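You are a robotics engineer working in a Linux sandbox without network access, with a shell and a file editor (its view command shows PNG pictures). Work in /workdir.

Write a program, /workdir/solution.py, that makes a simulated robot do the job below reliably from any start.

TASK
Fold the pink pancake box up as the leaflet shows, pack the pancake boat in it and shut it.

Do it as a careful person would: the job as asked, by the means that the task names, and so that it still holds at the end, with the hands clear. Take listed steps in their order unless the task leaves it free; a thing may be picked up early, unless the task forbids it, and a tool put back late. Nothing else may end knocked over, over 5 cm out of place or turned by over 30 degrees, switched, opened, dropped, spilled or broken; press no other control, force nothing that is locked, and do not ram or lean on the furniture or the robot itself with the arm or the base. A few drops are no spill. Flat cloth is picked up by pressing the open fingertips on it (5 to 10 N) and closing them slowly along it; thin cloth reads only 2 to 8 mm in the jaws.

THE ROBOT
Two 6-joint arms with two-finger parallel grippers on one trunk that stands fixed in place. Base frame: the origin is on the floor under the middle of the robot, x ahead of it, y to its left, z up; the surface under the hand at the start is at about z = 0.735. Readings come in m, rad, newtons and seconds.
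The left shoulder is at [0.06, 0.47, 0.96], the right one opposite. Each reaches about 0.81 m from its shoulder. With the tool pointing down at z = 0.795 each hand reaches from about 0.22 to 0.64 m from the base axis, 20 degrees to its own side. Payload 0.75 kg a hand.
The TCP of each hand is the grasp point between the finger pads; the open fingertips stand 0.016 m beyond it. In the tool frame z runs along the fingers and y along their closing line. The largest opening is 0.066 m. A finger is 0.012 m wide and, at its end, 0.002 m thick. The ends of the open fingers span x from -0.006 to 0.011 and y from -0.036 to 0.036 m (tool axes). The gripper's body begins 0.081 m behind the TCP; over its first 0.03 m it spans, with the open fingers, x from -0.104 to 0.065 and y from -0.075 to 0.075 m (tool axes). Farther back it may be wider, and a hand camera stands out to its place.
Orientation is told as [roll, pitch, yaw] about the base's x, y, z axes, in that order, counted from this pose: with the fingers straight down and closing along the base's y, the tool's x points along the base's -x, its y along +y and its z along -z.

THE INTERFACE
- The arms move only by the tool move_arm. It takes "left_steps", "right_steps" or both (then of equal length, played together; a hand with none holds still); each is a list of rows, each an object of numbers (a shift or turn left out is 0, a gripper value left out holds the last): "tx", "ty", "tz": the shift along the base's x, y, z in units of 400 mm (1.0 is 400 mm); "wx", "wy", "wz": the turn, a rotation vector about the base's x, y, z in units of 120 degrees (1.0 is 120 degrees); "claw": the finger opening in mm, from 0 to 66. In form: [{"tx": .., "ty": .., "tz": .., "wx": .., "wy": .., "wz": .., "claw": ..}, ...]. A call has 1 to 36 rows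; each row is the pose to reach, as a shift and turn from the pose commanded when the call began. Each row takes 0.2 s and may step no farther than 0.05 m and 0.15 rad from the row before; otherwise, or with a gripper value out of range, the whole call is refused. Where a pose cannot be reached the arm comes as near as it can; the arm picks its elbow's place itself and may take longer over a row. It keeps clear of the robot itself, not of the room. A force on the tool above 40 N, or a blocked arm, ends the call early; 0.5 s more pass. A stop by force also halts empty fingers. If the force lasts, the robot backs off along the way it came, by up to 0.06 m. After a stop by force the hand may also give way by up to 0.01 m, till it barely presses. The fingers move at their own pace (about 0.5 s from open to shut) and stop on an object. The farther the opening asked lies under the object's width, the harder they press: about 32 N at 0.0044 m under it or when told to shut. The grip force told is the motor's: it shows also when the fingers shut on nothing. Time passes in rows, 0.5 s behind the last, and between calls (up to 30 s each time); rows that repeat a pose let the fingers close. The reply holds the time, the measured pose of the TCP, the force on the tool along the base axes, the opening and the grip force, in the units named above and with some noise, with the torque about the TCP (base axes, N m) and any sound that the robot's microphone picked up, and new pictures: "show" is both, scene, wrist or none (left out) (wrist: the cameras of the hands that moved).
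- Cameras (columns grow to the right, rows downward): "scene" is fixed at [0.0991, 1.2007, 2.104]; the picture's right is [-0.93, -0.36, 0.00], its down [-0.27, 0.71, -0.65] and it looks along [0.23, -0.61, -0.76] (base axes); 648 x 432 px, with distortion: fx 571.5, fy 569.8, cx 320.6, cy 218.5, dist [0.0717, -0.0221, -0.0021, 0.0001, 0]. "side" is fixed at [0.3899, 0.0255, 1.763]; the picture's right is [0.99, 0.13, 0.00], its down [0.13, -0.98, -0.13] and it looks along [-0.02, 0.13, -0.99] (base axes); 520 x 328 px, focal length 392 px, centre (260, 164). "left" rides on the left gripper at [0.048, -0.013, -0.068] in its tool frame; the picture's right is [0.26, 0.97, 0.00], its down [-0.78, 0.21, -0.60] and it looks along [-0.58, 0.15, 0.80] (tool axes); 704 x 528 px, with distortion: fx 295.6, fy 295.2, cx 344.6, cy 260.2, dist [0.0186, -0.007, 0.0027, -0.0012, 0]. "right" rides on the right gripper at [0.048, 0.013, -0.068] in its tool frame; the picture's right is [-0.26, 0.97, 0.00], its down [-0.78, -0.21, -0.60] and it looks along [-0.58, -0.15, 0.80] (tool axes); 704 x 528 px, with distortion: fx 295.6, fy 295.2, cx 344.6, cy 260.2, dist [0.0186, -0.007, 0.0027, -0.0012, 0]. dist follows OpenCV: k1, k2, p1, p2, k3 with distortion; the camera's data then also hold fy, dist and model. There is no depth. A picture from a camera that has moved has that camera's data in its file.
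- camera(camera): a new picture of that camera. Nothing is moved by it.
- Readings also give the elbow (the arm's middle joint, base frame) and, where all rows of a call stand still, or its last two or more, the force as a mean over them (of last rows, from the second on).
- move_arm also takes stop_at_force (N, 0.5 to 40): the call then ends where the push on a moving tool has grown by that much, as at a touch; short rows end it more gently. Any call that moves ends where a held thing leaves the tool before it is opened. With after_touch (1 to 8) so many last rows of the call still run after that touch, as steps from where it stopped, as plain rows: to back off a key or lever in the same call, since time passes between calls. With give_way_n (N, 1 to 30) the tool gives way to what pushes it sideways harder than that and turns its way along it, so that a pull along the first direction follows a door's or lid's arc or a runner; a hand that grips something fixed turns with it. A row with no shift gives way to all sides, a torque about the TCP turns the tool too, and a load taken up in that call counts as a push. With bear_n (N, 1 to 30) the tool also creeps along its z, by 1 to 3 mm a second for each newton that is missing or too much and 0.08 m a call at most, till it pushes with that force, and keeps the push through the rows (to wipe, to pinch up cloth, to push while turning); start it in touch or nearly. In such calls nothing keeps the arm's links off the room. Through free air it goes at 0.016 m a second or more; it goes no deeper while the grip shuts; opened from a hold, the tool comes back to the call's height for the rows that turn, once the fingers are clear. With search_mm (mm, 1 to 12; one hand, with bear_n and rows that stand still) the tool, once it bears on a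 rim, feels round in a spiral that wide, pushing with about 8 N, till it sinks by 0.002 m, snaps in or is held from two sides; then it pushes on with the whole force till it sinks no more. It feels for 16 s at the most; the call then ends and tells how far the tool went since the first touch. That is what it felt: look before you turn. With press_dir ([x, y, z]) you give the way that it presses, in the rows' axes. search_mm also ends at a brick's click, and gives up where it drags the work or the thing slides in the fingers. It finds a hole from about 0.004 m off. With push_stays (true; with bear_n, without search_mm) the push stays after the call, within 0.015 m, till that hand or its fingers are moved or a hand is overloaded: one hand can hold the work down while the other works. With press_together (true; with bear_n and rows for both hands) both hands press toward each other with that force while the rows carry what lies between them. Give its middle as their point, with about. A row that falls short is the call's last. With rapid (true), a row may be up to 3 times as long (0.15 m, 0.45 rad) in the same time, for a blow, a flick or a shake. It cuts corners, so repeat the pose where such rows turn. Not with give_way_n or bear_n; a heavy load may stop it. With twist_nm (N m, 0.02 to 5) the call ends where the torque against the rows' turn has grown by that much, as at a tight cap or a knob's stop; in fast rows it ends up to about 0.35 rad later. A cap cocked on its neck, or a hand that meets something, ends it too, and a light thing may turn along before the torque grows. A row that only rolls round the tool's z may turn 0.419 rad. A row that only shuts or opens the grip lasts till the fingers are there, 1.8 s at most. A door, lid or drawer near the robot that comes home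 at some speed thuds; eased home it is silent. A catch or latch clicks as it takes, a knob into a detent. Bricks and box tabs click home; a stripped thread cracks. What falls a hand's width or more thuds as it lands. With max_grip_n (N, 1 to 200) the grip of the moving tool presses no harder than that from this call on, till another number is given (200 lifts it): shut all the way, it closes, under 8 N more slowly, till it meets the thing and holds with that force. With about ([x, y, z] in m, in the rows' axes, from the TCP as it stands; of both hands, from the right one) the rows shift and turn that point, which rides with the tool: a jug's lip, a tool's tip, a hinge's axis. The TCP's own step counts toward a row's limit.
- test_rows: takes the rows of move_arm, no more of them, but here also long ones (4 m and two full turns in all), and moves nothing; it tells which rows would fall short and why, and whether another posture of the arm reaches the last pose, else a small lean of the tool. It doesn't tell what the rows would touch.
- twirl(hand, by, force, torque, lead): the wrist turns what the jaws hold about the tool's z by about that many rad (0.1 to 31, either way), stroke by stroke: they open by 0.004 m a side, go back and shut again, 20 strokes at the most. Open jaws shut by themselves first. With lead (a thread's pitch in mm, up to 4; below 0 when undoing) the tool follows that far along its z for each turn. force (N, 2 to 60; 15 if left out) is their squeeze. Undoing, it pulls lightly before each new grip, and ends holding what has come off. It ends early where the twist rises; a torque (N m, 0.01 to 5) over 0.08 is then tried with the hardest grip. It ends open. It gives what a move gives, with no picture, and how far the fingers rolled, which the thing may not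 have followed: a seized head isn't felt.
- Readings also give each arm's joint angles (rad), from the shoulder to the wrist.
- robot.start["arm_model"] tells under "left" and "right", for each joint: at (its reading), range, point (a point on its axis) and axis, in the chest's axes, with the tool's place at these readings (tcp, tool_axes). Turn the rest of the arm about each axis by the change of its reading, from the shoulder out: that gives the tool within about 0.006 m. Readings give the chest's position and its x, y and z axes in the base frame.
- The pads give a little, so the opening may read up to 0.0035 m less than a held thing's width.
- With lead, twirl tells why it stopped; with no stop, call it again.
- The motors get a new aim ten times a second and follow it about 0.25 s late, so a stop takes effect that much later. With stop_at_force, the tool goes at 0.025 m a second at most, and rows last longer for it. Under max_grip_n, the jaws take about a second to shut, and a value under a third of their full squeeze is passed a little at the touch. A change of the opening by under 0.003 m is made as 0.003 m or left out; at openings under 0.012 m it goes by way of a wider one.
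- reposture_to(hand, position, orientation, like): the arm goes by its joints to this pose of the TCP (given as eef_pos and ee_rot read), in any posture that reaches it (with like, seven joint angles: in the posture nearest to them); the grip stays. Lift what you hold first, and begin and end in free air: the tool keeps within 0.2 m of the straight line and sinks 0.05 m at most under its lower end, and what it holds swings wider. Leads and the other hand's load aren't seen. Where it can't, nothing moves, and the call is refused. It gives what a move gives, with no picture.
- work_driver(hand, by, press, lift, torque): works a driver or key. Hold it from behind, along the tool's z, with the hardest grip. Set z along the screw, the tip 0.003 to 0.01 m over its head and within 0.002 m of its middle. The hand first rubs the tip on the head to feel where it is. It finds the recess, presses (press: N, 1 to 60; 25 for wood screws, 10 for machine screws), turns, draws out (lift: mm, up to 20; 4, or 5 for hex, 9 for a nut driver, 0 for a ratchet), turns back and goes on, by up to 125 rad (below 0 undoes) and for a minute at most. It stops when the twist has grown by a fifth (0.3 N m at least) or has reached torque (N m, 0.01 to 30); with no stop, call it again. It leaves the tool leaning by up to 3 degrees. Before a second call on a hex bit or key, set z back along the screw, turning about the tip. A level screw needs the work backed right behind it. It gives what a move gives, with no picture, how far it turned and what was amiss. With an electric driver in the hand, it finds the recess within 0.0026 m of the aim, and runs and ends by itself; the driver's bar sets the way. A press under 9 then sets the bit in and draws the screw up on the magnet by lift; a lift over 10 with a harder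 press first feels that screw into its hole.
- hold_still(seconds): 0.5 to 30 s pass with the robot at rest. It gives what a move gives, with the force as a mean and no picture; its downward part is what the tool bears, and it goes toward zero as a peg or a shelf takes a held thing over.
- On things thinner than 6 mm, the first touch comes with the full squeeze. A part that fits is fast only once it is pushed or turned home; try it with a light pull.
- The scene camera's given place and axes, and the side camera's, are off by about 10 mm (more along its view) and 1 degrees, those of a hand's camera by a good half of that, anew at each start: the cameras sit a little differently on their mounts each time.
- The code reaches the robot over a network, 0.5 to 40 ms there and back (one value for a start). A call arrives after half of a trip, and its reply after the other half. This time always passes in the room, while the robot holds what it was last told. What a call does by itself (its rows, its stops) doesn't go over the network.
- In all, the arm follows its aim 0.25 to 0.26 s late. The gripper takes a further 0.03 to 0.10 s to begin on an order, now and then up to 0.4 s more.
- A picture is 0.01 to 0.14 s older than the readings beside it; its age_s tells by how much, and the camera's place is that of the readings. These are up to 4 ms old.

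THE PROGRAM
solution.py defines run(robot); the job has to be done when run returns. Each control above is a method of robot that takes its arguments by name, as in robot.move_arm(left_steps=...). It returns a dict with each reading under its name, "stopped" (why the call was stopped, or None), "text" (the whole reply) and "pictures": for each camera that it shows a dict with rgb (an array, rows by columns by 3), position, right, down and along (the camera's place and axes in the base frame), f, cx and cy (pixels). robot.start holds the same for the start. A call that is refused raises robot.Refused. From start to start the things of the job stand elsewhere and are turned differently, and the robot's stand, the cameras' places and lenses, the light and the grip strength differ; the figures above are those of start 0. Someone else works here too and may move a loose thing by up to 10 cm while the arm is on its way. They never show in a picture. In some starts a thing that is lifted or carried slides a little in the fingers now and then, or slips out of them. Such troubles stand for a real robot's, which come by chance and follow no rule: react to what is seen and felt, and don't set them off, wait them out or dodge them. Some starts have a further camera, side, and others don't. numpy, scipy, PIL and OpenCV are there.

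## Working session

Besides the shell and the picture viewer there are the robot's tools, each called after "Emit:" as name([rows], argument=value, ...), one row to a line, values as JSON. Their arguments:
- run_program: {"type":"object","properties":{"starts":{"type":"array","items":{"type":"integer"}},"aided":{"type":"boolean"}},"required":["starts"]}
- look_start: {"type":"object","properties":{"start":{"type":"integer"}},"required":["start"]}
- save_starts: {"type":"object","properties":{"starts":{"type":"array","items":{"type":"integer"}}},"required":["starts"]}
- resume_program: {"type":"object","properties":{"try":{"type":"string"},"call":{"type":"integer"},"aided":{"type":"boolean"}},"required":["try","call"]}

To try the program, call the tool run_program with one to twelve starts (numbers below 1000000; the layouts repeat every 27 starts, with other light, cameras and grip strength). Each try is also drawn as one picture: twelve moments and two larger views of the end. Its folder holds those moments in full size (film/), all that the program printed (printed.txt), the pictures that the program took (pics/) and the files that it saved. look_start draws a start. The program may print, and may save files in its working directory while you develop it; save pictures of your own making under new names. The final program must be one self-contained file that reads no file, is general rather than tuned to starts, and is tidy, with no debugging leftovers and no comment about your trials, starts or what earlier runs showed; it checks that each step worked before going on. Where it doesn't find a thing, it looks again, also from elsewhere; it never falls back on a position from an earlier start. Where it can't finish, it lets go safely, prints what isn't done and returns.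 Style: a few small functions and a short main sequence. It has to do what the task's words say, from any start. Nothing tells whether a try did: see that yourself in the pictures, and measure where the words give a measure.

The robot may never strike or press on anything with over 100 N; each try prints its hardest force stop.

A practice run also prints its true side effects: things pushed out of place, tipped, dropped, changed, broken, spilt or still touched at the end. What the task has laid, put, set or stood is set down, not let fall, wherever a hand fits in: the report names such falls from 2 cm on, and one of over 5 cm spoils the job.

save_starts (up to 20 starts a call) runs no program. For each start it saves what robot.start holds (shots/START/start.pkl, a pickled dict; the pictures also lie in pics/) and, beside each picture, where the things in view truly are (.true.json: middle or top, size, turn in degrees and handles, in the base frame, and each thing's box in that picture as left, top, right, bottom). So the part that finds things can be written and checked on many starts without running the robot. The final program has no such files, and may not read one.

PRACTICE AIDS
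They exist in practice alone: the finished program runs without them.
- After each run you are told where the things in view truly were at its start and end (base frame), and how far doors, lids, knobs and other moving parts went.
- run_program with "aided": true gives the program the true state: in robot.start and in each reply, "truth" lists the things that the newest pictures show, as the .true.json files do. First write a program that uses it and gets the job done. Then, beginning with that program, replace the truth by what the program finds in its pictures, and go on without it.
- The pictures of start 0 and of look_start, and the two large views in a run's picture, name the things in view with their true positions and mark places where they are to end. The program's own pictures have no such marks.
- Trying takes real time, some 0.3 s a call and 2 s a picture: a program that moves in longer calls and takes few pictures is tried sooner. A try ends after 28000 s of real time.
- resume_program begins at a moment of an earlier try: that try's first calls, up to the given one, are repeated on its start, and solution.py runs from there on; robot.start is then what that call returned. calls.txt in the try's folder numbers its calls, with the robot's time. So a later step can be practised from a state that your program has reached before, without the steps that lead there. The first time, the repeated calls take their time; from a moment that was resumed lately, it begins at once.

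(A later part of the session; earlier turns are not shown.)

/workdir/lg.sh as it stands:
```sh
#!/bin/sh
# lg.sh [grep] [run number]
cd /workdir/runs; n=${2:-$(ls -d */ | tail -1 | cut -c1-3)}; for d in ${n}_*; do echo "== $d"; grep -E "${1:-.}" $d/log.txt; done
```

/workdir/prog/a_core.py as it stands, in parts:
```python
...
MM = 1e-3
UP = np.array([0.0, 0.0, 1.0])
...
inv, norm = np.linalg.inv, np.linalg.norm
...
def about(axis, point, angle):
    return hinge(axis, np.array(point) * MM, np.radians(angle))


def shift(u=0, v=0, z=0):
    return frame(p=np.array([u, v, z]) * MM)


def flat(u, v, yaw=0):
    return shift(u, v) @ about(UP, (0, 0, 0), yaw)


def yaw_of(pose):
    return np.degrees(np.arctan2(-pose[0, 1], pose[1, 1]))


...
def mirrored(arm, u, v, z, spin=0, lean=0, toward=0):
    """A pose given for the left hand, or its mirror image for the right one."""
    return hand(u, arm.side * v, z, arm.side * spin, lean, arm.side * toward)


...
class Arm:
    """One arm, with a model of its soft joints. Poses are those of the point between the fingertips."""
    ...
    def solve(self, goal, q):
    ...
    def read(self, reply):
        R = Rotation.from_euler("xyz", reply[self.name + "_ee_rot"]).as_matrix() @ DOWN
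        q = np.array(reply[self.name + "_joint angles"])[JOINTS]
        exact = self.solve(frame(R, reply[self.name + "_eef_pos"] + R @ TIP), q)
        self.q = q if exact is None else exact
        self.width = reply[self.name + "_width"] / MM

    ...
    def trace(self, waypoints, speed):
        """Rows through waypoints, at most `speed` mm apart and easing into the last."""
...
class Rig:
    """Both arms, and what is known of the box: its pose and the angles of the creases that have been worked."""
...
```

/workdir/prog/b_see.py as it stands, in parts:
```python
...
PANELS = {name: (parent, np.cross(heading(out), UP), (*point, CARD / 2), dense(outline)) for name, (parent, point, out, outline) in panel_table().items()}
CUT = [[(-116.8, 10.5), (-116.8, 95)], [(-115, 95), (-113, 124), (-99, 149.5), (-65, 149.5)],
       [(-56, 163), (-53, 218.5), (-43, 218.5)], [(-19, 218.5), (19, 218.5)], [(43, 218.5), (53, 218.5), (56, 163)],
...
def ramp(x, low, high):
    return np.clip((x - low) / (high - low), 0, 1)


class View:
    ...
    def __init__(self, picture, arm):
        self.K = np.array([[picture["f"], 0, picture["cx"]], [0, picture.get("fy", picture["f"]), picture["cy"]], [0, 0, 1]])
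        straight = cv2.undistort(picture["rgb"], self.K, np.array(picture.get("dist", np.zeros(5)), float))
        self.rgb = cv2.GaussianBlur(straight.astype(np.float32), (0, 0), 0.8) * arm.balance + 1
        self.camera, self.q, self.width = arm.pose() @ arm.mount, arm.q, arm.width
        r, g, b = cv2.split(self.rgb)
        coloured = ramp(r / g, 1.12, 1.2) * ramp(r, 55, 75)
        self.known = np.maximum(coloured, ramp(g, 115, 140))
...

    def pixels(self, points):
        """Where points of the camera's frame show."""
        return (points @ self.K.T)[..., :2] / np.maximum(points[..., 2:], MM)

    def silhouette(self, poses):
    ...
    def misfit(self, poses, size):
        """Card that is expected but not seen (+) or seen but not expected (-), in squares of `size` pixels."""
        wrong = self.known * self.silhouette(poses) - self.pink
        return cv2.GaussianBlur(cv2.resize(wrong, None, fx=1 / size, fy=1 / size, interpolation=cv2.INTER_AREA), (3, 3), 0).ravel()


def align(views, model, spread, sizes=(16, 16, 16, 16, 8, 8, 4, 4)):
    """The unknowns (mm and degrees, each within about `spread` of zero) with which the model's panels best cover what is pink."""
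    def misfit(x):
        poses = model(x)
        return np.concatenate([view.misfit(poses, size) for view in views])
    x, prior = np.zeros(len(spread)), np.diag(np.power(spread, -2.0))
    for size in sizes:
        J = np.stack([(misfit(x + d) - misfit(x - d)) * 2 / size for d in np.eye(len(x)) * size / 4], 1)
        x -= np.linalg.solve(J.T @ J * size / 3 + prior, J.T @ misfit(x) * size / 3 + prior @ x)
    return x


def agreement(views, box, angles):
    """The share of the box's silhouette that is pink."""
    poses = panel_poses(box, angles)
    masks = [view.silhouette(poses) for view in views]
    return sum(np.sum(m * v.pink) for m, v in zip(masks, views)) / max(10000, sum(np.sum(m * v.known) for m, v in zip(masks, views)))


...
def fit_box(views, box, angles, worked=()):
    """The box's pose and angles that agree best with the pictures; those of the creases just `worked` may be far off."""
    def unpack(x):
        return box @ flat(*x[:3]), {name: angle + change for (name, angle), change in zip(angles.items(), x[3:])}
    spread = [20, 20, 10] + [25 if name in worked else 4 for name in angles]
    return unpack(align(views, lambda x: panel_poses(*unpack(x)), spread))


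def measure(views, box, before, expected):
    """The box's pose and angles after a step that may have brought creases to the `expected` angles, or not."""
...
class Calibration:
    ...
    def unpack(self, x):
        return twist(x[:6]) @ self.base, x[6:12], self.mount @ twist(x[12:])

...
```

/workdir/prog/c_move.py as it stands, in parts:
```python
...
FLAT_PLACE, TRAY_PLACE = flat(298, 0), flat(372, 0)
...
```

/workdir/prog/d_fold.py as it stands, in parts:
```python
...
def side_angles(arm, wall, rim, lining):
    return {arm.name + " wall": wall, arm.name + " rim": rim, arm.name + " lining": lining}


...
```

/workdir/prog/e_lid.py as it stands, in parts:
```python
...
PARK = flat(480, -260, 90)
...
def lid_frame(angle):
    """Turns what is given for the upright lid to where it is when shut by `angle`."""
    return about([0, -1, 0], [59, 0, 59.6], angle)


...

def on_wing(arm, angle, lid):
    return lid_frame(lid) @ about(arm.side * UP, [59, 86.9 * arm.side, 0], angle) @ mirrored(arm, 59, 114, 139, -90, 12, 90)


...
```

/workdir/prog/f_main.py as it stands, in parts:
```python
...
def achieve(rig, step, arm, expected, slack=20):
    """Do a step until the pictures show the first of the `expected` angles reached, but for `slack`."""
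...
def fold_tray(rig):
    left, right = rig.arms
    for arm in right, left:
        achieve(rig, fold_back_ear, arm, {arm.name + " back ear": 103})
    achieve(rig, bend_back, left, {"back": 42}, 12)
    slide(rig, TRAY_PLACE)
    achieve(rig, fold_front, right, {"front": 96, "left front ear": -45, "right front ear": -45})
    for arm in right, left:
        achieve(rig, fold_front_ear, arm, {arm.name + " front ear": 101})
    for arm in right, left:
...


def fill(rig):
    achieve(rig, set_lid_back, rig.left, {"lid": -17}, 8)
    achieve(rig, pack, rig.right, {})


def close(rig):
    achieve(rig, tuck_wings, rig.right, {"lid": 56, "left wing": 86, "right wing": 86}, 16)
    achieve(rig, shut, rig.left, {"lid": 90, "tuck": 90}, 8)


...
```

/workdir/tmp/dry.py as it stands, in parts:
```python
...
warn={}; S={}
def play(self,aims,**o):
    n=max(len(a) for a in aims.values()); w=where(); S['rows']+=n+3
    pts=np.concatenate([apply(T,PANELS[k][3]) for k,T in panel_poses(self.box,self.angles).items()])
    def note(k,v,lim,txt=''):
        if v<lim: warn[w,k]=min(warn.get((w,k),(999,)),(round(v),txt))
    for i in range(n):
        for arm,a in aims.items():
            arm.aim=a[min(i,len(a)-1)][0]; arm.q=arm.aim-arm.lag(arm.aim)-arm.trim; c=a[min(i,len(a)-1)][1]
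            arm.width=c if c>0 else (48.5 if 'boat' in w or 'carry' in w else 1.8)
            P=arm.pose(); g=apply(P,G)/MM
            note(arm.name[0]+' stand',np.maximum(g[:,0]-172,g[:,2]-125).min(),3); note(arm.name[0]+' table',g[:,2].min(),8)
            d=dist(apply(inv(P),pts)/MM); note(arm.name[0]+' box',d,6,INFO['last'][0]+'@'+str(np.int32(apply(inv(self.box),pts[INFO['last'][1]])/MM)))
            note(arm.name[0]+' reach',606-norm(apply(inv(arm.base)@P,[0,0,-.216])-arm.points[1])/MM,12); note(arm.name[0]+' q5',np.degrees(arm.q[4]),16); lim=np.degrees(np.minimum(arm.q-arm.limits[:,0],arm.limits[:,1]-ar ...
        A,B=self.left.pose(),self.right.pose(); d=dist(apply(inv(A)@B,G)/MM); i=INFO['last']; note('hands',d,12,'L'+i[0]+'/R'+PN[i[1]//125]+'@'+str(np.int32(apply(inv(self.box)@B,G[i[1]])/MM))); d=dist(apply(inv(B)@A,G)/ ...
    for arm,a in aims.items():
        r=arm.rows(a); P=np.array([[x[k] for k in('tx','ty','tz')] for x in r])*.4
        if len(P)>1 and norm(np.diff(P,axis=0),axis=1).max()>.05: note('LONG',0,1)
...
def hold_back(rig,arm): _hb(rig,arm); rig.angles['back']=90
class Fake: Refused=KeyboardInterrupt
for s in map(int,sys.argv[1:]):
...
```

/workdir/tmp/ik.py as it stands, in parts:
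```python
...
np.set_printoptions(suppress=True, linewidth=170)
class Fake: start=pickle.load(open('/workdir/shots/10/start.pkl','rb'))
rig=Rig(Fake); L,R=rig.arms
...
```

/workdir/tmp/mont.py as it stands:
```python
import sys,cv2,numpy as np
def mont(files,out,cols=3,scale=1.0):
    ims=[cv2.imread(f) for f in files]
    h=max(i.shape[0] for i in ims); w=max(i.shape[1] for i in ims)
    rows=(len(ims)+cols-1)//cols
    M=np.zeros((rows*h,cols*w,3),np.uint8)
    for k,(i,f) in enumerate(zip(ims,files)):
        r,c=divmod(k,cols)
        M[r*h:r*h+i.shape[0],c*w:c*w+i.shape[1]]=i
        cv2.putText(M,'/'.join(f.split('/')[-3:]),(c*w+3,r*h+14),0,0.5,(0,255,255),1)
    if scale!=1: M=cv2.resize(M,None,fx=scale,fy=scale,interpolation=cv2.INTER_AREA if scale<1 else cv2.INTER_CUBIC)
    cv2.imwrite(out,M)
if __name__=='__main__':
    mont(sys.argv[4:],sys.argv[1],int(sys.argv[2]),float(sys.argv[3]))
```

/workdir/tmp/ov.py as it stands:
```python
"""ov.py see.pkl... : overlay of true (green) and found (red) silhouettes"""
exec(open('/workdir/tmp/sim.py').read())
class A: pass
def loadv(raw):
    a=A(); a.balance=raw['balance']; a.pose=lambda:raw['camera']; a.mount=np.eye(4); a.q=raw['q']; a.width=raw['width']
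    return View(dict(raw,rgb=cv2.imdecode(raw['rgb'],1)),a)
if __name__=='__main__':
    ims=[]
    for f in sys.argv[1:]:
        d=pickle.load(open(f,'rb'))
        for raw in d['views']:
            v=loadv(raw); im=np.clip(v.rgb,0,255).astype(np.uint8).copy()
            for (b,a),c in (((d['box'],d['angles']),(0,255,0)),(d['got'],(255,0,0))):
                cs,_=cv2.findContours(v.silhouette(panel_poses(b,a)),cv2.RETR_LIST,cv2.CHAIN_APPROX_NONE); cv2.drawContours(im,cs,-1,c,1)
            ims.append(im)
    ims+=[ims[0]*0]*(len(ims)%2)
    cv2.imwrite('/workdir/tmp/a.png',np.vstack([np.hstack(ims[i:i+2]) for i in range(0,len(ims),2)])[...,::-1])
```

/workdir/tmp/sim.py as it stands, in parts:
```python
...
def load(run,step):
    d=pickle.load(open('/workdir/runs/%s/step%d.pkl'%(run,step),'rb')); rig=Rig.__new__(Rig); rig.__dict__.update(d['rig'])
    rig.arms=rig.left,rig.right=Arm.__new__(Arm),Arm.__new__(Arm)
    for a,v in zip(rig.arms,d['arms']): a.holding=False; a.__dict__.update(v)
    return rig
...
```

Emit:
resume_program(try="058_start21", call=370, aided=true)

```text
start 21: the program ran to its end; ended at 927 s after 31 calls; force stops 0; side effects: none; picture: runs/059_start21/film.png
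truly, at the start (base frame, m): pink pancake box middle [0.408, 0.269, 0.736], turned -60.0 degrees; pancake boat middle [0.574, -0.039, 0.753], turned -173.0 degrees; pink pancake box inside top [0.412, 0.271, 0.738], turned -60.0 degrees; beater jar middle [0.585, -0.495, 0.791], turned -90.0 degrees; pink pancake box left outer wall middle [0.344, 0.379, 0.736], turned to -0.0 degrees (shut 90.0, open 0.0); pink pancake box left wall top middle [0.328, 0.407, 0.736], turned to 0.0 degrees (shut 90.0, open 0.0); pink pancake box left inner wall middle [0.312, 0.435, 0.736], turned to 0.0 degrees (shut 90.0, open 0.0); pink pancake box left back ear middle [0.423, 0.417, 0.736], turned to 0.0 degrees (shut 90.0, open 0.0); pink pancake box left front ear middle [0.273, 0.33, 0.736], turned to -0.0 degrees (shut 90.0, open 0.0); wooden crank knob middle [0.56, -0.39, 0.753], turned -90.0 degrees; pink pancake box back wall middle [0.484, 0.313, 0.736], turned to -0.0 degrees (shut 90.0, open 0.0); pink pancake box front wall middle [0.332, 0.225, 0.736], turned to 0.0 degrees (shut 90.0, open 0.0); pink pancake box left lid wing middle [0.506, 0.45, 0.736], turned to 0.0 degrees (shut 90.0, open 0.0); pink pancake box lid middle [0.559, 0.356, 0.736], turned to -0.0 degrees (shut 90.0, open 0.0); beater whisk middle [0.685, -0.379, 0.819], turned -90.0 degrees; pink pancake box right outer wall middle [0.472, 0.158, 0.736], turned to -0.0 degrees (shut 90.0, open 0.0)
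truly, at the end (base frame, m): pink pancake box middle [0.327, 0.066, 0.736], turned -119.0 degrees; pancake boat middle [0.336, 0.05, 0.756], turned -117.0 degrees; pink pancake box inside top [0.33, 0.064, 0.738], turned -119.0 degrees; pink pancake box left lid wing middle [0.395, 0.145, 0.842], turned to 44.5 degrees (shut 90.0, open 0.0); pink pancake box tuck flap middle [0.328, 0.065, 0.923], turned to -0.3 degrees (shut 90.0, open 0.0); pink pancake box left wall top middle [0.373, 0.149, 0.794], turned to 91.8 degrees (shut 90.0, open 0.0); pink pancake box lid middle [0.357, 0.049, 0.847], turned to 23.4 degrees (shut 90.0, open 0.0); pink pancake box left front ear middle [0.344, 0.165, 0.764], turned to 89.5 degrees (shut 90.0, open 0.0); pink pancake box left inner wall middle [0.371, 0.146, 0.766], turned to 87.5 degrees (shut 90.0, open 0.0); pink pancake box left outer wall middle [0.375, 0.152, 0.766], turned to 89.5 degrees (shut 90.0, open 0.0); pink pancake box right lid wing middle [0.294, -0.024, 0.84], turned to 69.7 degrees (shut 90.0, open 0.0); pink pancake box left back ear middle [0.402, 0.133, 0.764], turned to 89.5 degrees (shut 90.0, open 0.0); pink pancake box front wall middle [0.275, 0.095, 0.765], turned to 89.5 degrees (shut 90.0, open 0.0); pink pancake box right wall top middle [0.28, -0.017, 0.795], turned to 87.1 degrees (shut 90.0, open 0.0); pink pancake box right back ear middle [0.308, -0.033, 0.764], turned to 89.5 degrees (shut 90.0, open 0.0); pink pancake box back wall middle [0.378, 0.037, 0.766], turned to 90.7 degrees (shut 90.0, open 0.0)
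truly, parts that move: pink pancake box left outer wall turns from 90 (shut) to 0 (open) degrees: -0 at the start, -0 to 90.7 on the way, 89.5 at the end; pink pancake box left wall top turns from 90 (shut) to 0 (open) degrees: 0 at the start, 0 to 98.9 on the way, 91.8 at the end; pink pancake box left inner wall turns from 90 (shut) to 0 (open) degrees: 0 at the start, 0 to 107.5 on the way, 87.5 at the end; pink pancake box left back ear turns from 90 (shut) to 0 (open) degrees: 0 at the start, 0 to 172 on the way, 89.5 at the end; pink pancake box left front ear turns from 90 (shut) to 0 (open) degrees: -0 at the start, -70 to 169.8 on the way, 89.5 at the end; pink pancake box back wall turns from 90 (shut) to 0 (open) degrees: -0 at the start, -0 to 91.3 on the way, 90.7 at the end; pink pancake box front wall turns from 90 (shut) to 0 (open) degrees: 0 at the start, 0 to 158.4 on the way, 89.5 at the end; pink pancake box left lid wing turns from 90 (shut) to 0 (open) degrees: 0 at the start, -0.7 to 90 on the way, 44.5 at the end
```

```bash
cd /workdir; ./lg.sh; cat lp.sh; ./lp.sh 9 3 0.7
```

```text
== 059_start21
#370 0s STEP 12 tuck_wings
#372 870s swing_wings:1094 moved 0,1,0.1 t0 RR=81 lid=-19 RfE=90 RW=90 RI=99 LR=92 RbE=90 LbE=90 LW=90 LI=88 |l [92 122 161] e[1 1 -2] F[-1 0 3] w61.6 |r [-28 -151 150] e[0 -1 0] F[3 4 -2] w66.0
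#376 875s swing_wings:1094 moved 0,1,0.1 t0 b=89 |l [91 120 163] e[0 0 0] F[10 -6 0] w61.6 |r [92 -124 158] e[1 -4 -6] F[-4 -3 2] w59.0
#381 880s swing_wings:1095 moved -2,1,0.7 t0 |l [79 114 132] e[-3 0 -4] F[-7 6 0] w1.8 |r [82 -114 133] e[-1 0 -3] F[-2 -2 4] w1.8
#383 886s swing_wings:1098 moved 0,2,0.7 t0 LG=90 RG=90 lid=-1 LfE=90 |l [30 88 134] e[-2 1 -5] F[-5 6 0] w1.8 |r [29 -84 136] e[-3 2 -3] F[-4 -5 1] w1.8
#385 891s swing_wings:1099 moved -4,1,0.7 t0 lid=54 |l [-24 87 79] e[-3 0 -4] F[1 0 4] w1.8 |r [-25 -88 78] e[-3 -1 -5] F[1 0 6] w1.8
#387 896s tuck_wings:1112 moved -6,-8,0.7 t3 RG=88 f=90 |l [-27 82 81] e[-5 -5 -2] F[-1 -2 5] w1.8 |r [-18 -161 130] e[2 -1 0] F[-4 -4 0] w14.0
#389 900s tuck_wings:1113 moved -6,-8,0.7 t3 b=91 |l [-27 82 80] e[-5 -4 -3] F[0 -4 6] w1.8 |r [-2 -20 119] e[-1 0 -2] F[0 1 2] w0.0
#395 909s tuck_wings:1115 moved -28,64,-18.6 t0 RG=72 LG=51 lid=21 |l [-18 161 130] e[2 1 0] F[-5 4 1] w13.8 |r [-12 -22 110] e[-2 -2 1] F[4 4 -1] w0.0
#401 926s see[achieve] 0.92 box 336,65,-30.1 err 1.4,-0.9,-0.7 f=80(90) lid=21(23) LG=86(44) RG=68(70)
#401 926s STOP
#!/bin/bash
# lp.sh n cols scale : montage of last n pictures of the newest run
cd /workdir/runs; d=$(ls -dt */ | head -1); python3 ../tmp/mont.py ../tmp/a.png ${2:-2} ${3:-0.8} $(ls $d/pics/*.png | tail -${1:-4})
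```

View /workdir/tmp/a.png

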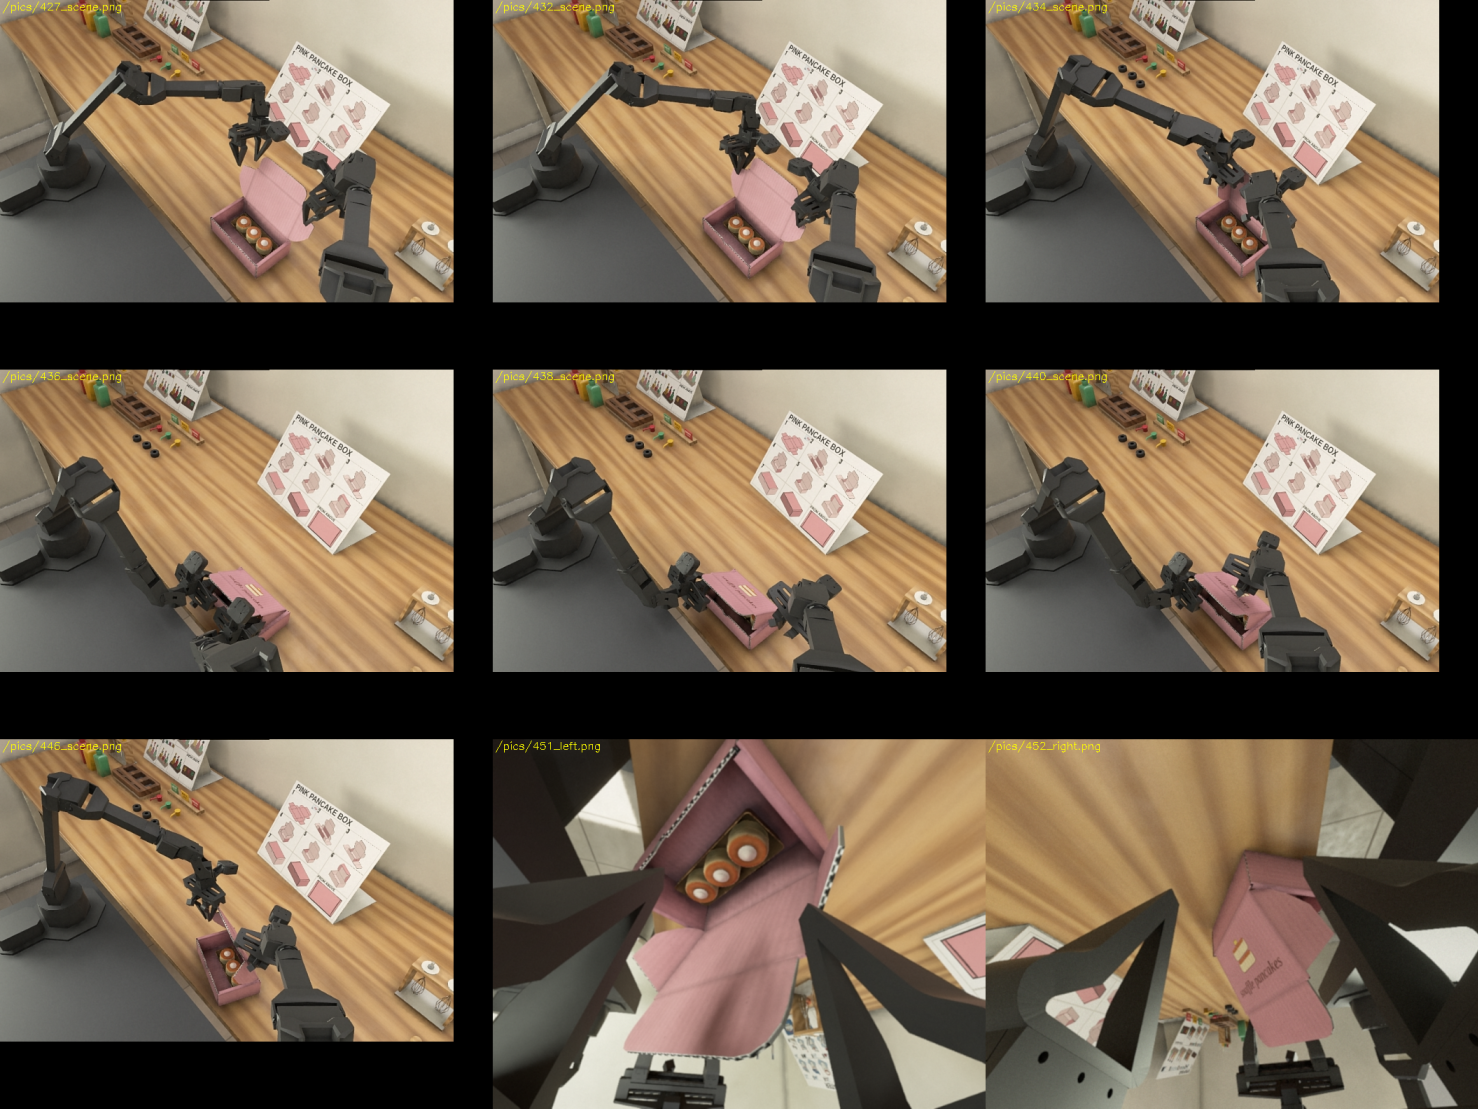

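```bash
cd /workdir; grep -n "def tuck_wings" -A22 prog/e_lid.py
```

```text
139:def tuck_wings(rig, arm):
140-    """Fold the wings in; then press the lid further down, so that it no longer springs up far enough to let them out."""
141-    def release(arm):
142-        pose = on_wing(arm, 91, 55)
143-        away = [shift(v=v * arm.side) @ pose @ shift(z=-30) for v in (12, 70)]
144-        rig.move({arm: placed(rig, [at(pose, claw=14), pose, *away, mirrored(arm, -20, 160, 130, 0, 12, 90)])}, 12)
145-
146-    def on_lid(angle):
147-        return mirrored(arm, *(lid_frame(angle) @ shift(61.5, 0, 145))[:3, 3] / MM + (0, 20, 0), -30, 20, 90)
148-    swing_wings(rig)
149-    release(arm)
150-    travel(rig, arm, on_lid(46), 0, 150)
151-    work(rig, arm, [at(on_lid(56), -2 * UP)], 3)
152-    release(rig.other(arm))
153-    work(rig, arm, [at(on_lid(a), -4 * UP) for a in (62, 68, 74)], 4)
154-    rig.wait(6)
155-    work(rig, arm, [on_lid(a) for a in range(68, 35, -8)], 6)
156-
157-
158-def crease_tuck(rig, arm):
159-    """Pinch the tuck flap from the side and bend it over."""
160-    def grip(angle, lid=50):
161-        return tuck_frame(lid, angle) @ mirrored(arm, 59, 70, 200, 90, 90, 90)
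```

```bash
cd /workdir; python3 - <<'EOF'
s=open('prog/e_lid.py').read()
s=s.replace('''def on_wing(arm, angle, lid):
    return lid_frame(lid) @ about(arm.side * UP, [59, 86.9 * arm.side, 0], angle) @ mirrored(arm, 59, 114, 139, -90, 12, 90)''','''def on_wing(arm, angle, lid, off=0):
    return lid_frame(lid) @ about(arm.side * UP, [59, 86.9 * arm.side, 0], angle) @ mirrored(arm, 59, 114, 139 + off, -90, 12, 90)''')
s=s.replace('''        away = [shift(v=v * arm.side) @ pose @ shift(z=-30) for v in (12, 70)]
''','''        away = [shift(v=v * arm.side) @ on_wing(arm, 91, 55, 45) for v in (0, 0, 60)]
''')
open('prog/e_lid.py','w').write(s)
EOF
cat > tmp/s1.py <<'EOF'
exec(open('/workdir/tmp/sim.py').read())
rig=load('058_start0',8); print(rig.box[:2,3],rig.angles); arm=rig.left
print(np.degrees(arm.zero).round(1), (arm.base[:3,3]/MM).round())
def f(self,w):
    q=self.q; Q=[]
    for pose,_,_ in self.trace(w,25):
        q=self.solve(inv(self.base)@pose,q+self.zero)
        if q is None: print('none at',(pose[:3,3]/MM).round()); break
        q=q-self.zero; Q.append(q)
    print(np.degrees(np.min(Q,0)).round(),np.degrees(np.max(Q,0)).round(),np.degrees(Q[-1]).round()); return False
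Arm.follows=f
try: hold_back(rig,arm)
except Mishap as e: print(e)
EOF
python3 tmp/s1.py; python3 tmp/ov.py runs/058_start5/see230.pkl runs/058_start13/see221.pkl runs/058_start0/see238.pkl runs/058_start5/see304.pkl; grep -E "^#(2[2-9]|3[0-9])[0-9]" runs/058_start5/log.txt | cut -c1-200
```

```text
[ 0.37203722 -0.00383705] {'front': np.float64(79.60189108740131), 'right back ear': np.float64(97.30946656375312), 'left back ear': np.float64(87.42891597061518), 'back': np.float64(28.84595304989079), 'left front ear': np.float64(100.0551087178648), 'right front ear': np.float64(95.55982378810084)}
[ 0.  -0.5  0.4 -1.3 -2.2  1.7] [  -7.    4. -738.]
[  37.   12.   11.   16.   50. -145.] [ 40.  72. 108.  25. 116. -64.] [  39.   70.   23.   16.  106. -142.]
[  33.   12.   11.   16.   50. -145.] [ 40.  72. 108.  34. 116.  25.] [  39.   70.   23.   16.  106. -142.]
[  37.   12.   11.    6.   50. -145.] [ 45.  72. 108.  23. 116.  42.] [  39.   70.   23.   16.  106. -142.]
[  37.   12.   11.   16.   50. -145.] [ 41.  72. 108.  23. 116.  30.] [  39.   70.   23.   16.  106. -142.]
the left hand finds no way to [0.439 0.085 0.051]
#222 495s see[achieve] 0.97 box 376,3,2.7 err 0.4,-0.0,-0.4 RfE=101(101)
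#222 495s STEP 7 fold_front_ear
#230 507s see[fold_front_ear] 0.95 box 386,6,7.9 err 12.6,2.7,4.2 f=71(82) b=42(31)
#243 538s see[achieve] 0.98 box 373,-1,2.8 err 0.7,1.1,-0.4 LfE=101(97)
#243 538s STEP 8 fold_side
#252 557s see[fold_side] 0.98 box 374,1,3.0 err 0.4,-1.0,-0.2 b=90(89)
#264 599s see[fold_side] 0.98 box 371,2,2.0 err -0.3,-1.0,-0.6 RW=32 RR=-1(1) RI=4(10)
#280 635s SOUND heard: click, click
#285 647s see[achieve] 0.98 box 369,4,1.6 err 0.0,1.3,-0.4 RfE=90(90) RbE=90(90) RW=90(90) RR=90(86) RI=90(93)
#285 647s STEP 9 fold_side
#291 660s see[fold_side] 0.99 box 367,4,0.9 err -1.5,-0.3,-0.5 b=89(89)
#304 703s see[fold_side] 0.99 box 368,-0,-0.4 err -0.6,-0.2,-0.7 LW=1 LR=3 LI=6(4)
#304 703s RECOVER the left flap or the back wall is not raised
#313 721s see[achieve] 0.98 box 370,0,0.5 err 0.3,0.9,-0.4 LW=-13(0) LR=-27(6) LI=84(4)
#322 736s see[fold_side] 0.99 box 371,-1,-0.5 err -0.2,0.3,-0.2 b=89(89) LI=75(4)
#335 779s see[fold_side] 0.99 box 369,-2,-0.9 err -0.8,0.5,-0.6 LW=26 LR=2(11) LI=13(8)
#354 818s RECOVER the left tabs did not click
#363 835s see[achieve] 0.97 box 371,-4,-0.6 err 1.3,0.1,-0.3 LfE=102(90) LW=93(90) LR=90(70) LI=90(108)
#370 849s see[fold_side] 0.99 box 371,-5,-1.0 err 0.6,-0.6,-0.7 b=88(89) LR=90(70) LI=90(108)
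#377 873s STOPPED achieve:1193/fold_side:957/roll_side:924 stopped in row 4 (left hand): the held thing left the tool; the commanded pose is now the measured one
#388 887s SOUND heard: click, click
#393 900s see[achieve] 0.98 box 369,-9,-1.3 err 1.0,0.2,-0.4 LW=93(90) LR=90(82) LI=90(97)
#393 900s STEP 10 set_lid_back
```

View /workdir/tmp/a.png

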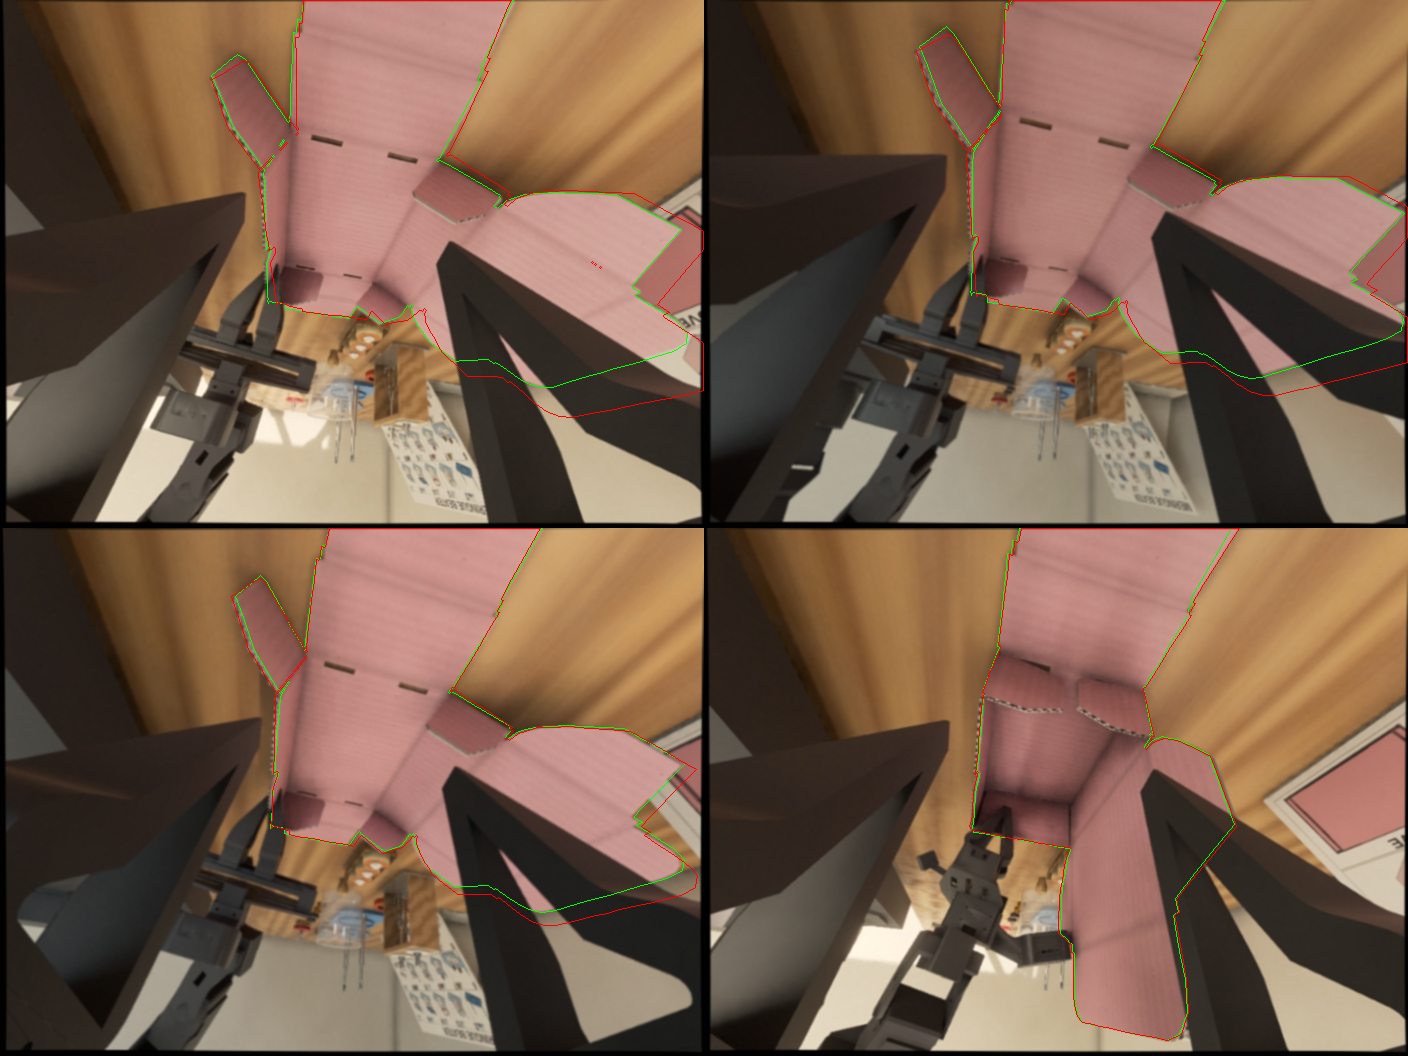

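```bash
cd /workdir; cp prog/b_see.py keep/b_see_old.py; python3 - <<'EOF'
s=open('prog/b_see.py').read()
s=s.replace('''        self.pink = coloured * ramp(b / g, 0.72, 0.84)
''','''        self.pink = coloured * ramp(b / g, 0.72, 0.84)
        near_card, near_ground = (cv2.dilate(np.uint8(share > 0.6), np.ones((15, 15))) for share in (self.pink, self.known - self.pink))
        self.border = near_card * near_ground
''')
s=s.replace('''        """Card that is expected but not seen (+) or seen but not expected (-), in squares of `size` pixels."""
        wrong = self.known * self.silhouette(poses) - self.pink
''','''        """Card that is expected but not seen (+) or seen but not expected (-), in squares of `size` pixels.

        In the smallest squares only the card's border counts, so that pink things behind it do not pull."""
        wrong = (self.known * self.silhouette(poses) - self.pink) * (self.border if size < 8 else 1)
''')
s=s.replace("sizes=(16, 16, 16, 16, 8, 8, 4, 4)","sizes=(16, 16, 16, 8, 8, 4, 4, 4, 4)")
open('prog/b_see.py','w').write(s)
EOF
cat > tmp/ev.py <<'EOF'
import glob,sys,os
src=open('/workdir/tmp/ov.py').read().split("if __name__")[0]; exec(src)
exec(open(sys.argv[1]).read())
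from multiprocessing import Pool
files=sorted(sum((glob.glob('/workdir/runs/%s_start*/see*.pkl'%n) for n in sys.argv[2:]),[]))
def job(f):
    d=pickle.load(open(f,'rb')); views=[loadv(r) for r in d['views']]
    box,ang=measure(views,*d['before'],dict(d['expected'])); E=inv(d['box'])@box
    return f,len(views),[E[0,3]/MM,E[1,3]/MM,yaw_of(E)],agreement(views,box,ang),{k:(round(v),round(d['angles'][k])) for k,v in ang.items() if k in d['angles'] and abs(v-d['angles'][k])>8 and 'rim' not in k and 'lining' not in k}
with Pool(2) as p: R=p.map(job,files)
for f,n,e,a,w in R:
    if np.abs(np.array(e)/(2.5,2.5,1.2)).max()>1 or w: print(f[14:-4],n,np.round(e,1),'%.2f'%a,w)
for n in 1,2:
    E=np.array([r[2] for r in R if r[1]==n]); print(n,len(E),np.sqrt((E**2).mean(0)).round(2),np.abs(E).max(0).round(1))
EOF
time python3 tmp/ev.py keep/b_see_old.py 058 | tail -2;  python3 tmp/ev.py prog/b_see.py 058
```

```text
1 27 [3.12 1.02 1.16] [13.   2.7  4.3]
2 77 [0.73 0.82 0.38] [2.3 3.8 1.4]
058_start13/see253 1 [ 0.1 -0.8 -0.5] 0.98 {'right wall': (30, 0)}
058_start13/see279 2 [0.1 0.  0.1] 0.98 {'back': (45, 90)}
058_start13/see331 1 [-1.7  0.2 -0.7] 0.99 {'left wall': (30, 1)}
058_start13/see409 2 [-0.2 -0.7 -0.4] 0.93 {'left wing': (88, 76)}
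058_start13/see426 2 [-0.6 -0.1 -0.7] 0.94 {'left wing': (86, 66)}
058_start13/see442 2 [ 1.2 -0.1 -0.3] 0.93 {'left wing': (86, 68)}
058_start21/see263 1 [-1.5 -2.1 -0.2] 0.96 {'right wall': (36, 0)}
058_start21/see306 1 [-0.6  0.2 -0.3] 0.99 {'left wall': (31, 1)}
058_start21/see392 2 [ 0.6 -1.  -0.6] 0.92 {'left wing': (86, 48), 'front': (81, 90)}
058_start21/see407 2 [ 0.2 -0.5 -0.7] 0.93 {'left wing': (86, 41)}
058_start5/see230 1 [4.6 0.8 1.3] 0.97 {}
058_start5/see264 1 [-0.7 -1.2 -0.5] 0.98 {'right wall': (33, 0)}
058_start5/see335 1 [-0.5  0.5 -0.6] 0.99 {'left wall': (26, 0)}
058_start5/see363 2 [ 0.5 -0.5 -0. ] 0.97 {'left front ear': (102, 90)}
058_start5/see370 1 [ 0.5 -0.6 -0.7] 0.99 {'left front ear': (102, 90)}
058_start5/see459 2 [ 0.5 -1.8  2.1] 0.91 {'front': (74, 90)}
058_start5/see475 2 [ 1.1  1.5 -0.4] 0.91 {'left wing': (13, 82), 'front': (80, 90)}
1 27 [1.12 0.86 0.48] [4.6 2.1 1.3]
2 77 [0.57 0.73 0.39] [1.3 2.3 2.1]
real	1m5.993s
user	1m54.803s
sys	0m0.537s
```

```bash
cd /workdir; python3 - <<'EOF'
s=open('prog/b_see.py').read()
s=s.replace('''    def unpack(x):
        return box @ flat(*x[:3]), {name: angle + change for (name, angle), change in zip(angles.items(), x[3:])}
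    spread = [20, 20, 10] + [25 if name in worked else 4 for name in angles]
''','''    def unpack(x):
        return box @ flat(*x[:3]), {**angles, **{name: angles[name] + change for name, change in zip(loose, x[3:])}}
    loose = [name for name in angles if name in LID or "lid" not in angles]
    spread = [20, 20, 10] + [25 if name in worked else 4 for name in loose]
''')
s=s.replace('''CUT = [[''','''LID = ("lid", "tuck", "left wing", "right wing")            # the creases that stay loose once the tray is locked
CUT = [[''')
open('prog/b_see.py','w').write(s)
s=open('prog/f_main.py').read()
s=s.replace('''        achieve(rig, fold_side, arm, side_angles(arm, 90, 90, 90))
''','''        achieve(rig, fold_side, arm, side_angles(arm, 90, 90, 90))
    rig.angles = dict.fromkeys(rig.angles, 90)
''')
open('prog/f_main.py','w').write(s)
EOF
cat > tmp/marg.py <<'EOF'
src=open('/workdir/tmp/dry.py').read().split("class Fake")[0]
src=src.replace("/MM,12); lim","/MM,30); lim").replace("lim.min(),6,","lim.min(),10,").replace("g[:,2]-125).min(),3)","g[:,2]-125).min(),22)")
exec(src)
class Fake: Refused=KeyboardInterrupt; start=pickle.load(open('/workdir/shots/10/start.pkl','rb'))
for a in sys.argv[1:]:
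    TRAY_PLACE=flat(*eval(a)); rig=Rig(Fake); rig.box=FLAT_PLACE; S.update(rows=0,boat=PARK); warn.clear()
    try: fold_tray(rig); fill(rig); close(rig)
    except Exception as e: print('FAIL',e)
    print(a,'; '.join(f'{w.split("/")[-1] if w.split("/")[-1] not in ("hold","leave","let_go","grip") else w} {k} {v[0]}' for (w,k),v in warn.items() if k.split()[-1] in ('reach','limit','stand')))
EOF
python3 tmp/marg.py 372,0 365,10 2>&1 | grep -v Letting
```

```text
372,0 bend_back l limit 9; bend_back l stand 0; fold_front r stand 14; overfold r stand 20; fold_front_ear r stand 19; fold_front_ear l stand 19; fold_side/let_go l stand 19; inspect l stand 19; both l stand 11; both r stand 11; release r stand 8; release l stand 8; lower_lid l stand 2
365,10 bend_back l limit 9; bend_back l stand 0; fold_front r stand 7; overfold r stand 13; inspect r stand 21; fold_front_ear r stand 13; fold_front_ear l stand 13; fold_side/let_go l stand 12; inspect l stand 12; both l stand 6; both r stand 6; release r stand 6; release l stand 6; lower_lid l stand -1
```

```bash
cd /workdir; sed -i 's/{"back": 42}, 12)/{"back": 29}, 10)/' prog/f_main.py; for l in 38 44 48; do sed -i -E "s/31.5, -180, [0-9]+, 180/31.5, -180, $l, 180/" prog/d_fold.py; python3 tmp/marg.py 372,0 380,-8 2>&1 | grep -v Letting | tr ';' '\n' | grep -E "FAIL|hold_back|prise|lift_side|fold_side"; echo; done; grep -h -A1 "bend_back:" runs/058_start*/log.txt | cut -c1-190 | head -24
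```

```text
 hold_back l reach 1
 hold_back l limit 2
 hold_back/grip l reach 8
 hold_back/grip l limit 4
 fold_side/let_go l stand 19
FAIL fold side failed three times

 fold_side/let_go l stand 12
 hold_back l reach 5
 hold_back l limit 6
 hold_back/grip l limit 7
 fold_side/let_go l stand 20

 fold_side/let_go l stand 8
 fold_side/let_go l stand 16

#163 340s bend_back:829 moved 0,1,-0.0 t0 LbE=97 |l [89 97 34] e[0 2 -2] F[11 -11 -2] w19.7 |r [-9 -29 3] e[1 1 -1] F[-3 -5 23] w0.0
#166 348s bend_back:832 moved -2,2,1.7 t0 LbE=90 b=69 lid=-4 |l [34 98 40] e[6 3 4] F[9 -2 12] w1.7 |r [-10 -28 3] e[0 2 -1] F[-6 -2 21] w0.0
#169 359s bend_back:834 moved -2,2,2.2 t0 b=37 lid=-2 |l [57 98 45] e[4 3 -2] F[-2 6 -2] w2.0 |r [-10 -28 3] e[0 2 -1] F[-2 -1 18] w0.0
#174 371s see[achieve] 0.99 box 298,-1,2.3 err -0.2,-0.5,-0.3 b=34(35) LbE=93(89)
--
#149 334s bend_back:829 moved -0,0,-0.2 t0 LbE=100 |l [88 96 35] e[-1 1 -2] F[12 -10 -3] w19.6 |r [-8 -30 3] e[2 0 -1] F[0 0 20] w0.0
#152 342s bend_back:832 moved -0,0,2.1 t0 LbE=89 b=69 lid=-4 |l [34 96 42] e[6 1 5] F[9 -2 15] w1.8 |r [-8 -30 3] e[2 0 -1] F[-8 -5 22] w0.0
#155 353s bend_back:834 moved -1,1,2.7 t0 b=36 lid=-2 |l [58 99 46] e[4 4 -1] F[-1 6 -3] w1.8 |r [-9 -29 3] e[1 1 -1] F[-3 -5 22] w0.0
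#160 365s see[achieve] 0.98 box 297,-3,2.9 err 0.6,-0.0,0.1 b=33(34) LbE=93(89)
--
#160 363s bend_back:829 moved 1,1,-0.2 t0 LbE=99 |l [90 97 35] e[1 2 -1] F[10 -9 -3] w20.0 |r [-8 -30 3] e[2 0 -1] F[-2 -4 23] w0.0
#163 371s bend_back:832 moved -0,2,1.5 t0 LbE=90 b=70 lid=-5 |l [35 97 42] e[7 2 6] F[9 0 16] w1.8 |r [-8 -29 3] e[2 1 -1] F[-8 -2 23] w0.0
#166 382s bend_back:834 moved -1,3,2.7 t0 b=37 lid=-2 |l [58 99 47] e[5 4 0] F[-2 7 -1] w1.8 |r [-9 -29 3] e[1 1 -1] F[-4 -3 22] w0.0
#171 394s see[achieve] 0.99 box 299,-1,3.8 err -0.8,-1.3,0.3 b=34(35) LbE=93(89)
--
#157 338s bend_back:829 moved 0,-0,-0.1 t0 LbE=99 |l [90 95 37] e[1 0 0] F[12 -10 -4] w20.2 |r [-12 -29 3] e[-2 1 -1] F[1 2 19] w0.0
#160 346s bend_back:832 moved -1,-0,1.0 t0 LbE=90 b=73 lid=-8 |l [33 94 42] e[4 -1 5] F[8 -3 15] w2.0 |r [-12 -30 3] e[-2 0 -1] F[-5 2 21] w0.0
#163 357s bend_back:834 moved -1,-0,1.0 t0 b=40 lid=-2 |l [58 96 48] e[5 1 1] F[-2 5 0] w2.0 |r [-13 -29 3] e[-3 1 -1] F[1 3 20] w0.0
#168 369s see[achieve] 0.98 box 300,-1,1.8 err 0.7,-0.4,-0.2 b=35(36) LbE=94(89)
```

```bash
cd /workdir; sed -i -E "s/31.5, -180, [0-9]+, 180/31.5, -180, 40, 180/" prog/d_fold.py; python3 tmp/marg.py 372,25 380,17,3 380,17,-3 364,33 2>&1 | grep -v Letting
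```

```text
372,25 bend_back l limit 9; bend_back l stand 0; fold_front r stand 14; overfold r stand 20; fold_front_ear r stand 19; fold_front_ear l stand 19; fold_side/let_go l stand 16; inspect l stand 16; both l stand 11; both r stand 11; release r stand 8; release l stand 8; lower_lid l stand 2
380,17,3 bend_back l limit 9; bend_back l stand 0; fold_front_ear l stand 21; fold_side/let_go l stand 18; inspect l stand 18; swing_wings l stand 8; swing_wings r stand 8; both l stand 4; both r stand 5; release r stand 11; release l stand 8; lower_lid l stand 3
380,17,-3 bend_back l limit 9; bend_back l stand 0; fold_front r stand 19; fold_front_ear r stand 21; hold_back l reach 3; hold_back l limit 4; hold_back/grip l reach 9; hold_back/grip l limit 5; both r stand 11; both l stand 11; release r stand 8; release l stand 11; lower_lid l stand 5
364,33 bend_back l limit 9; bend_back l stand 0; fold_front r stand 6; overfold r stand 12; inspect r stand 21; fold_front_ear r stand 12; fold_front_ear l stand 12; fold_side/let_go l stand 8; inspect l stand 8; carry r limit 10; carry/grip r limit 10; both l stand 4; both r stand 4; release r stand 4; release l stand 4; lower_lid l stand -1
```

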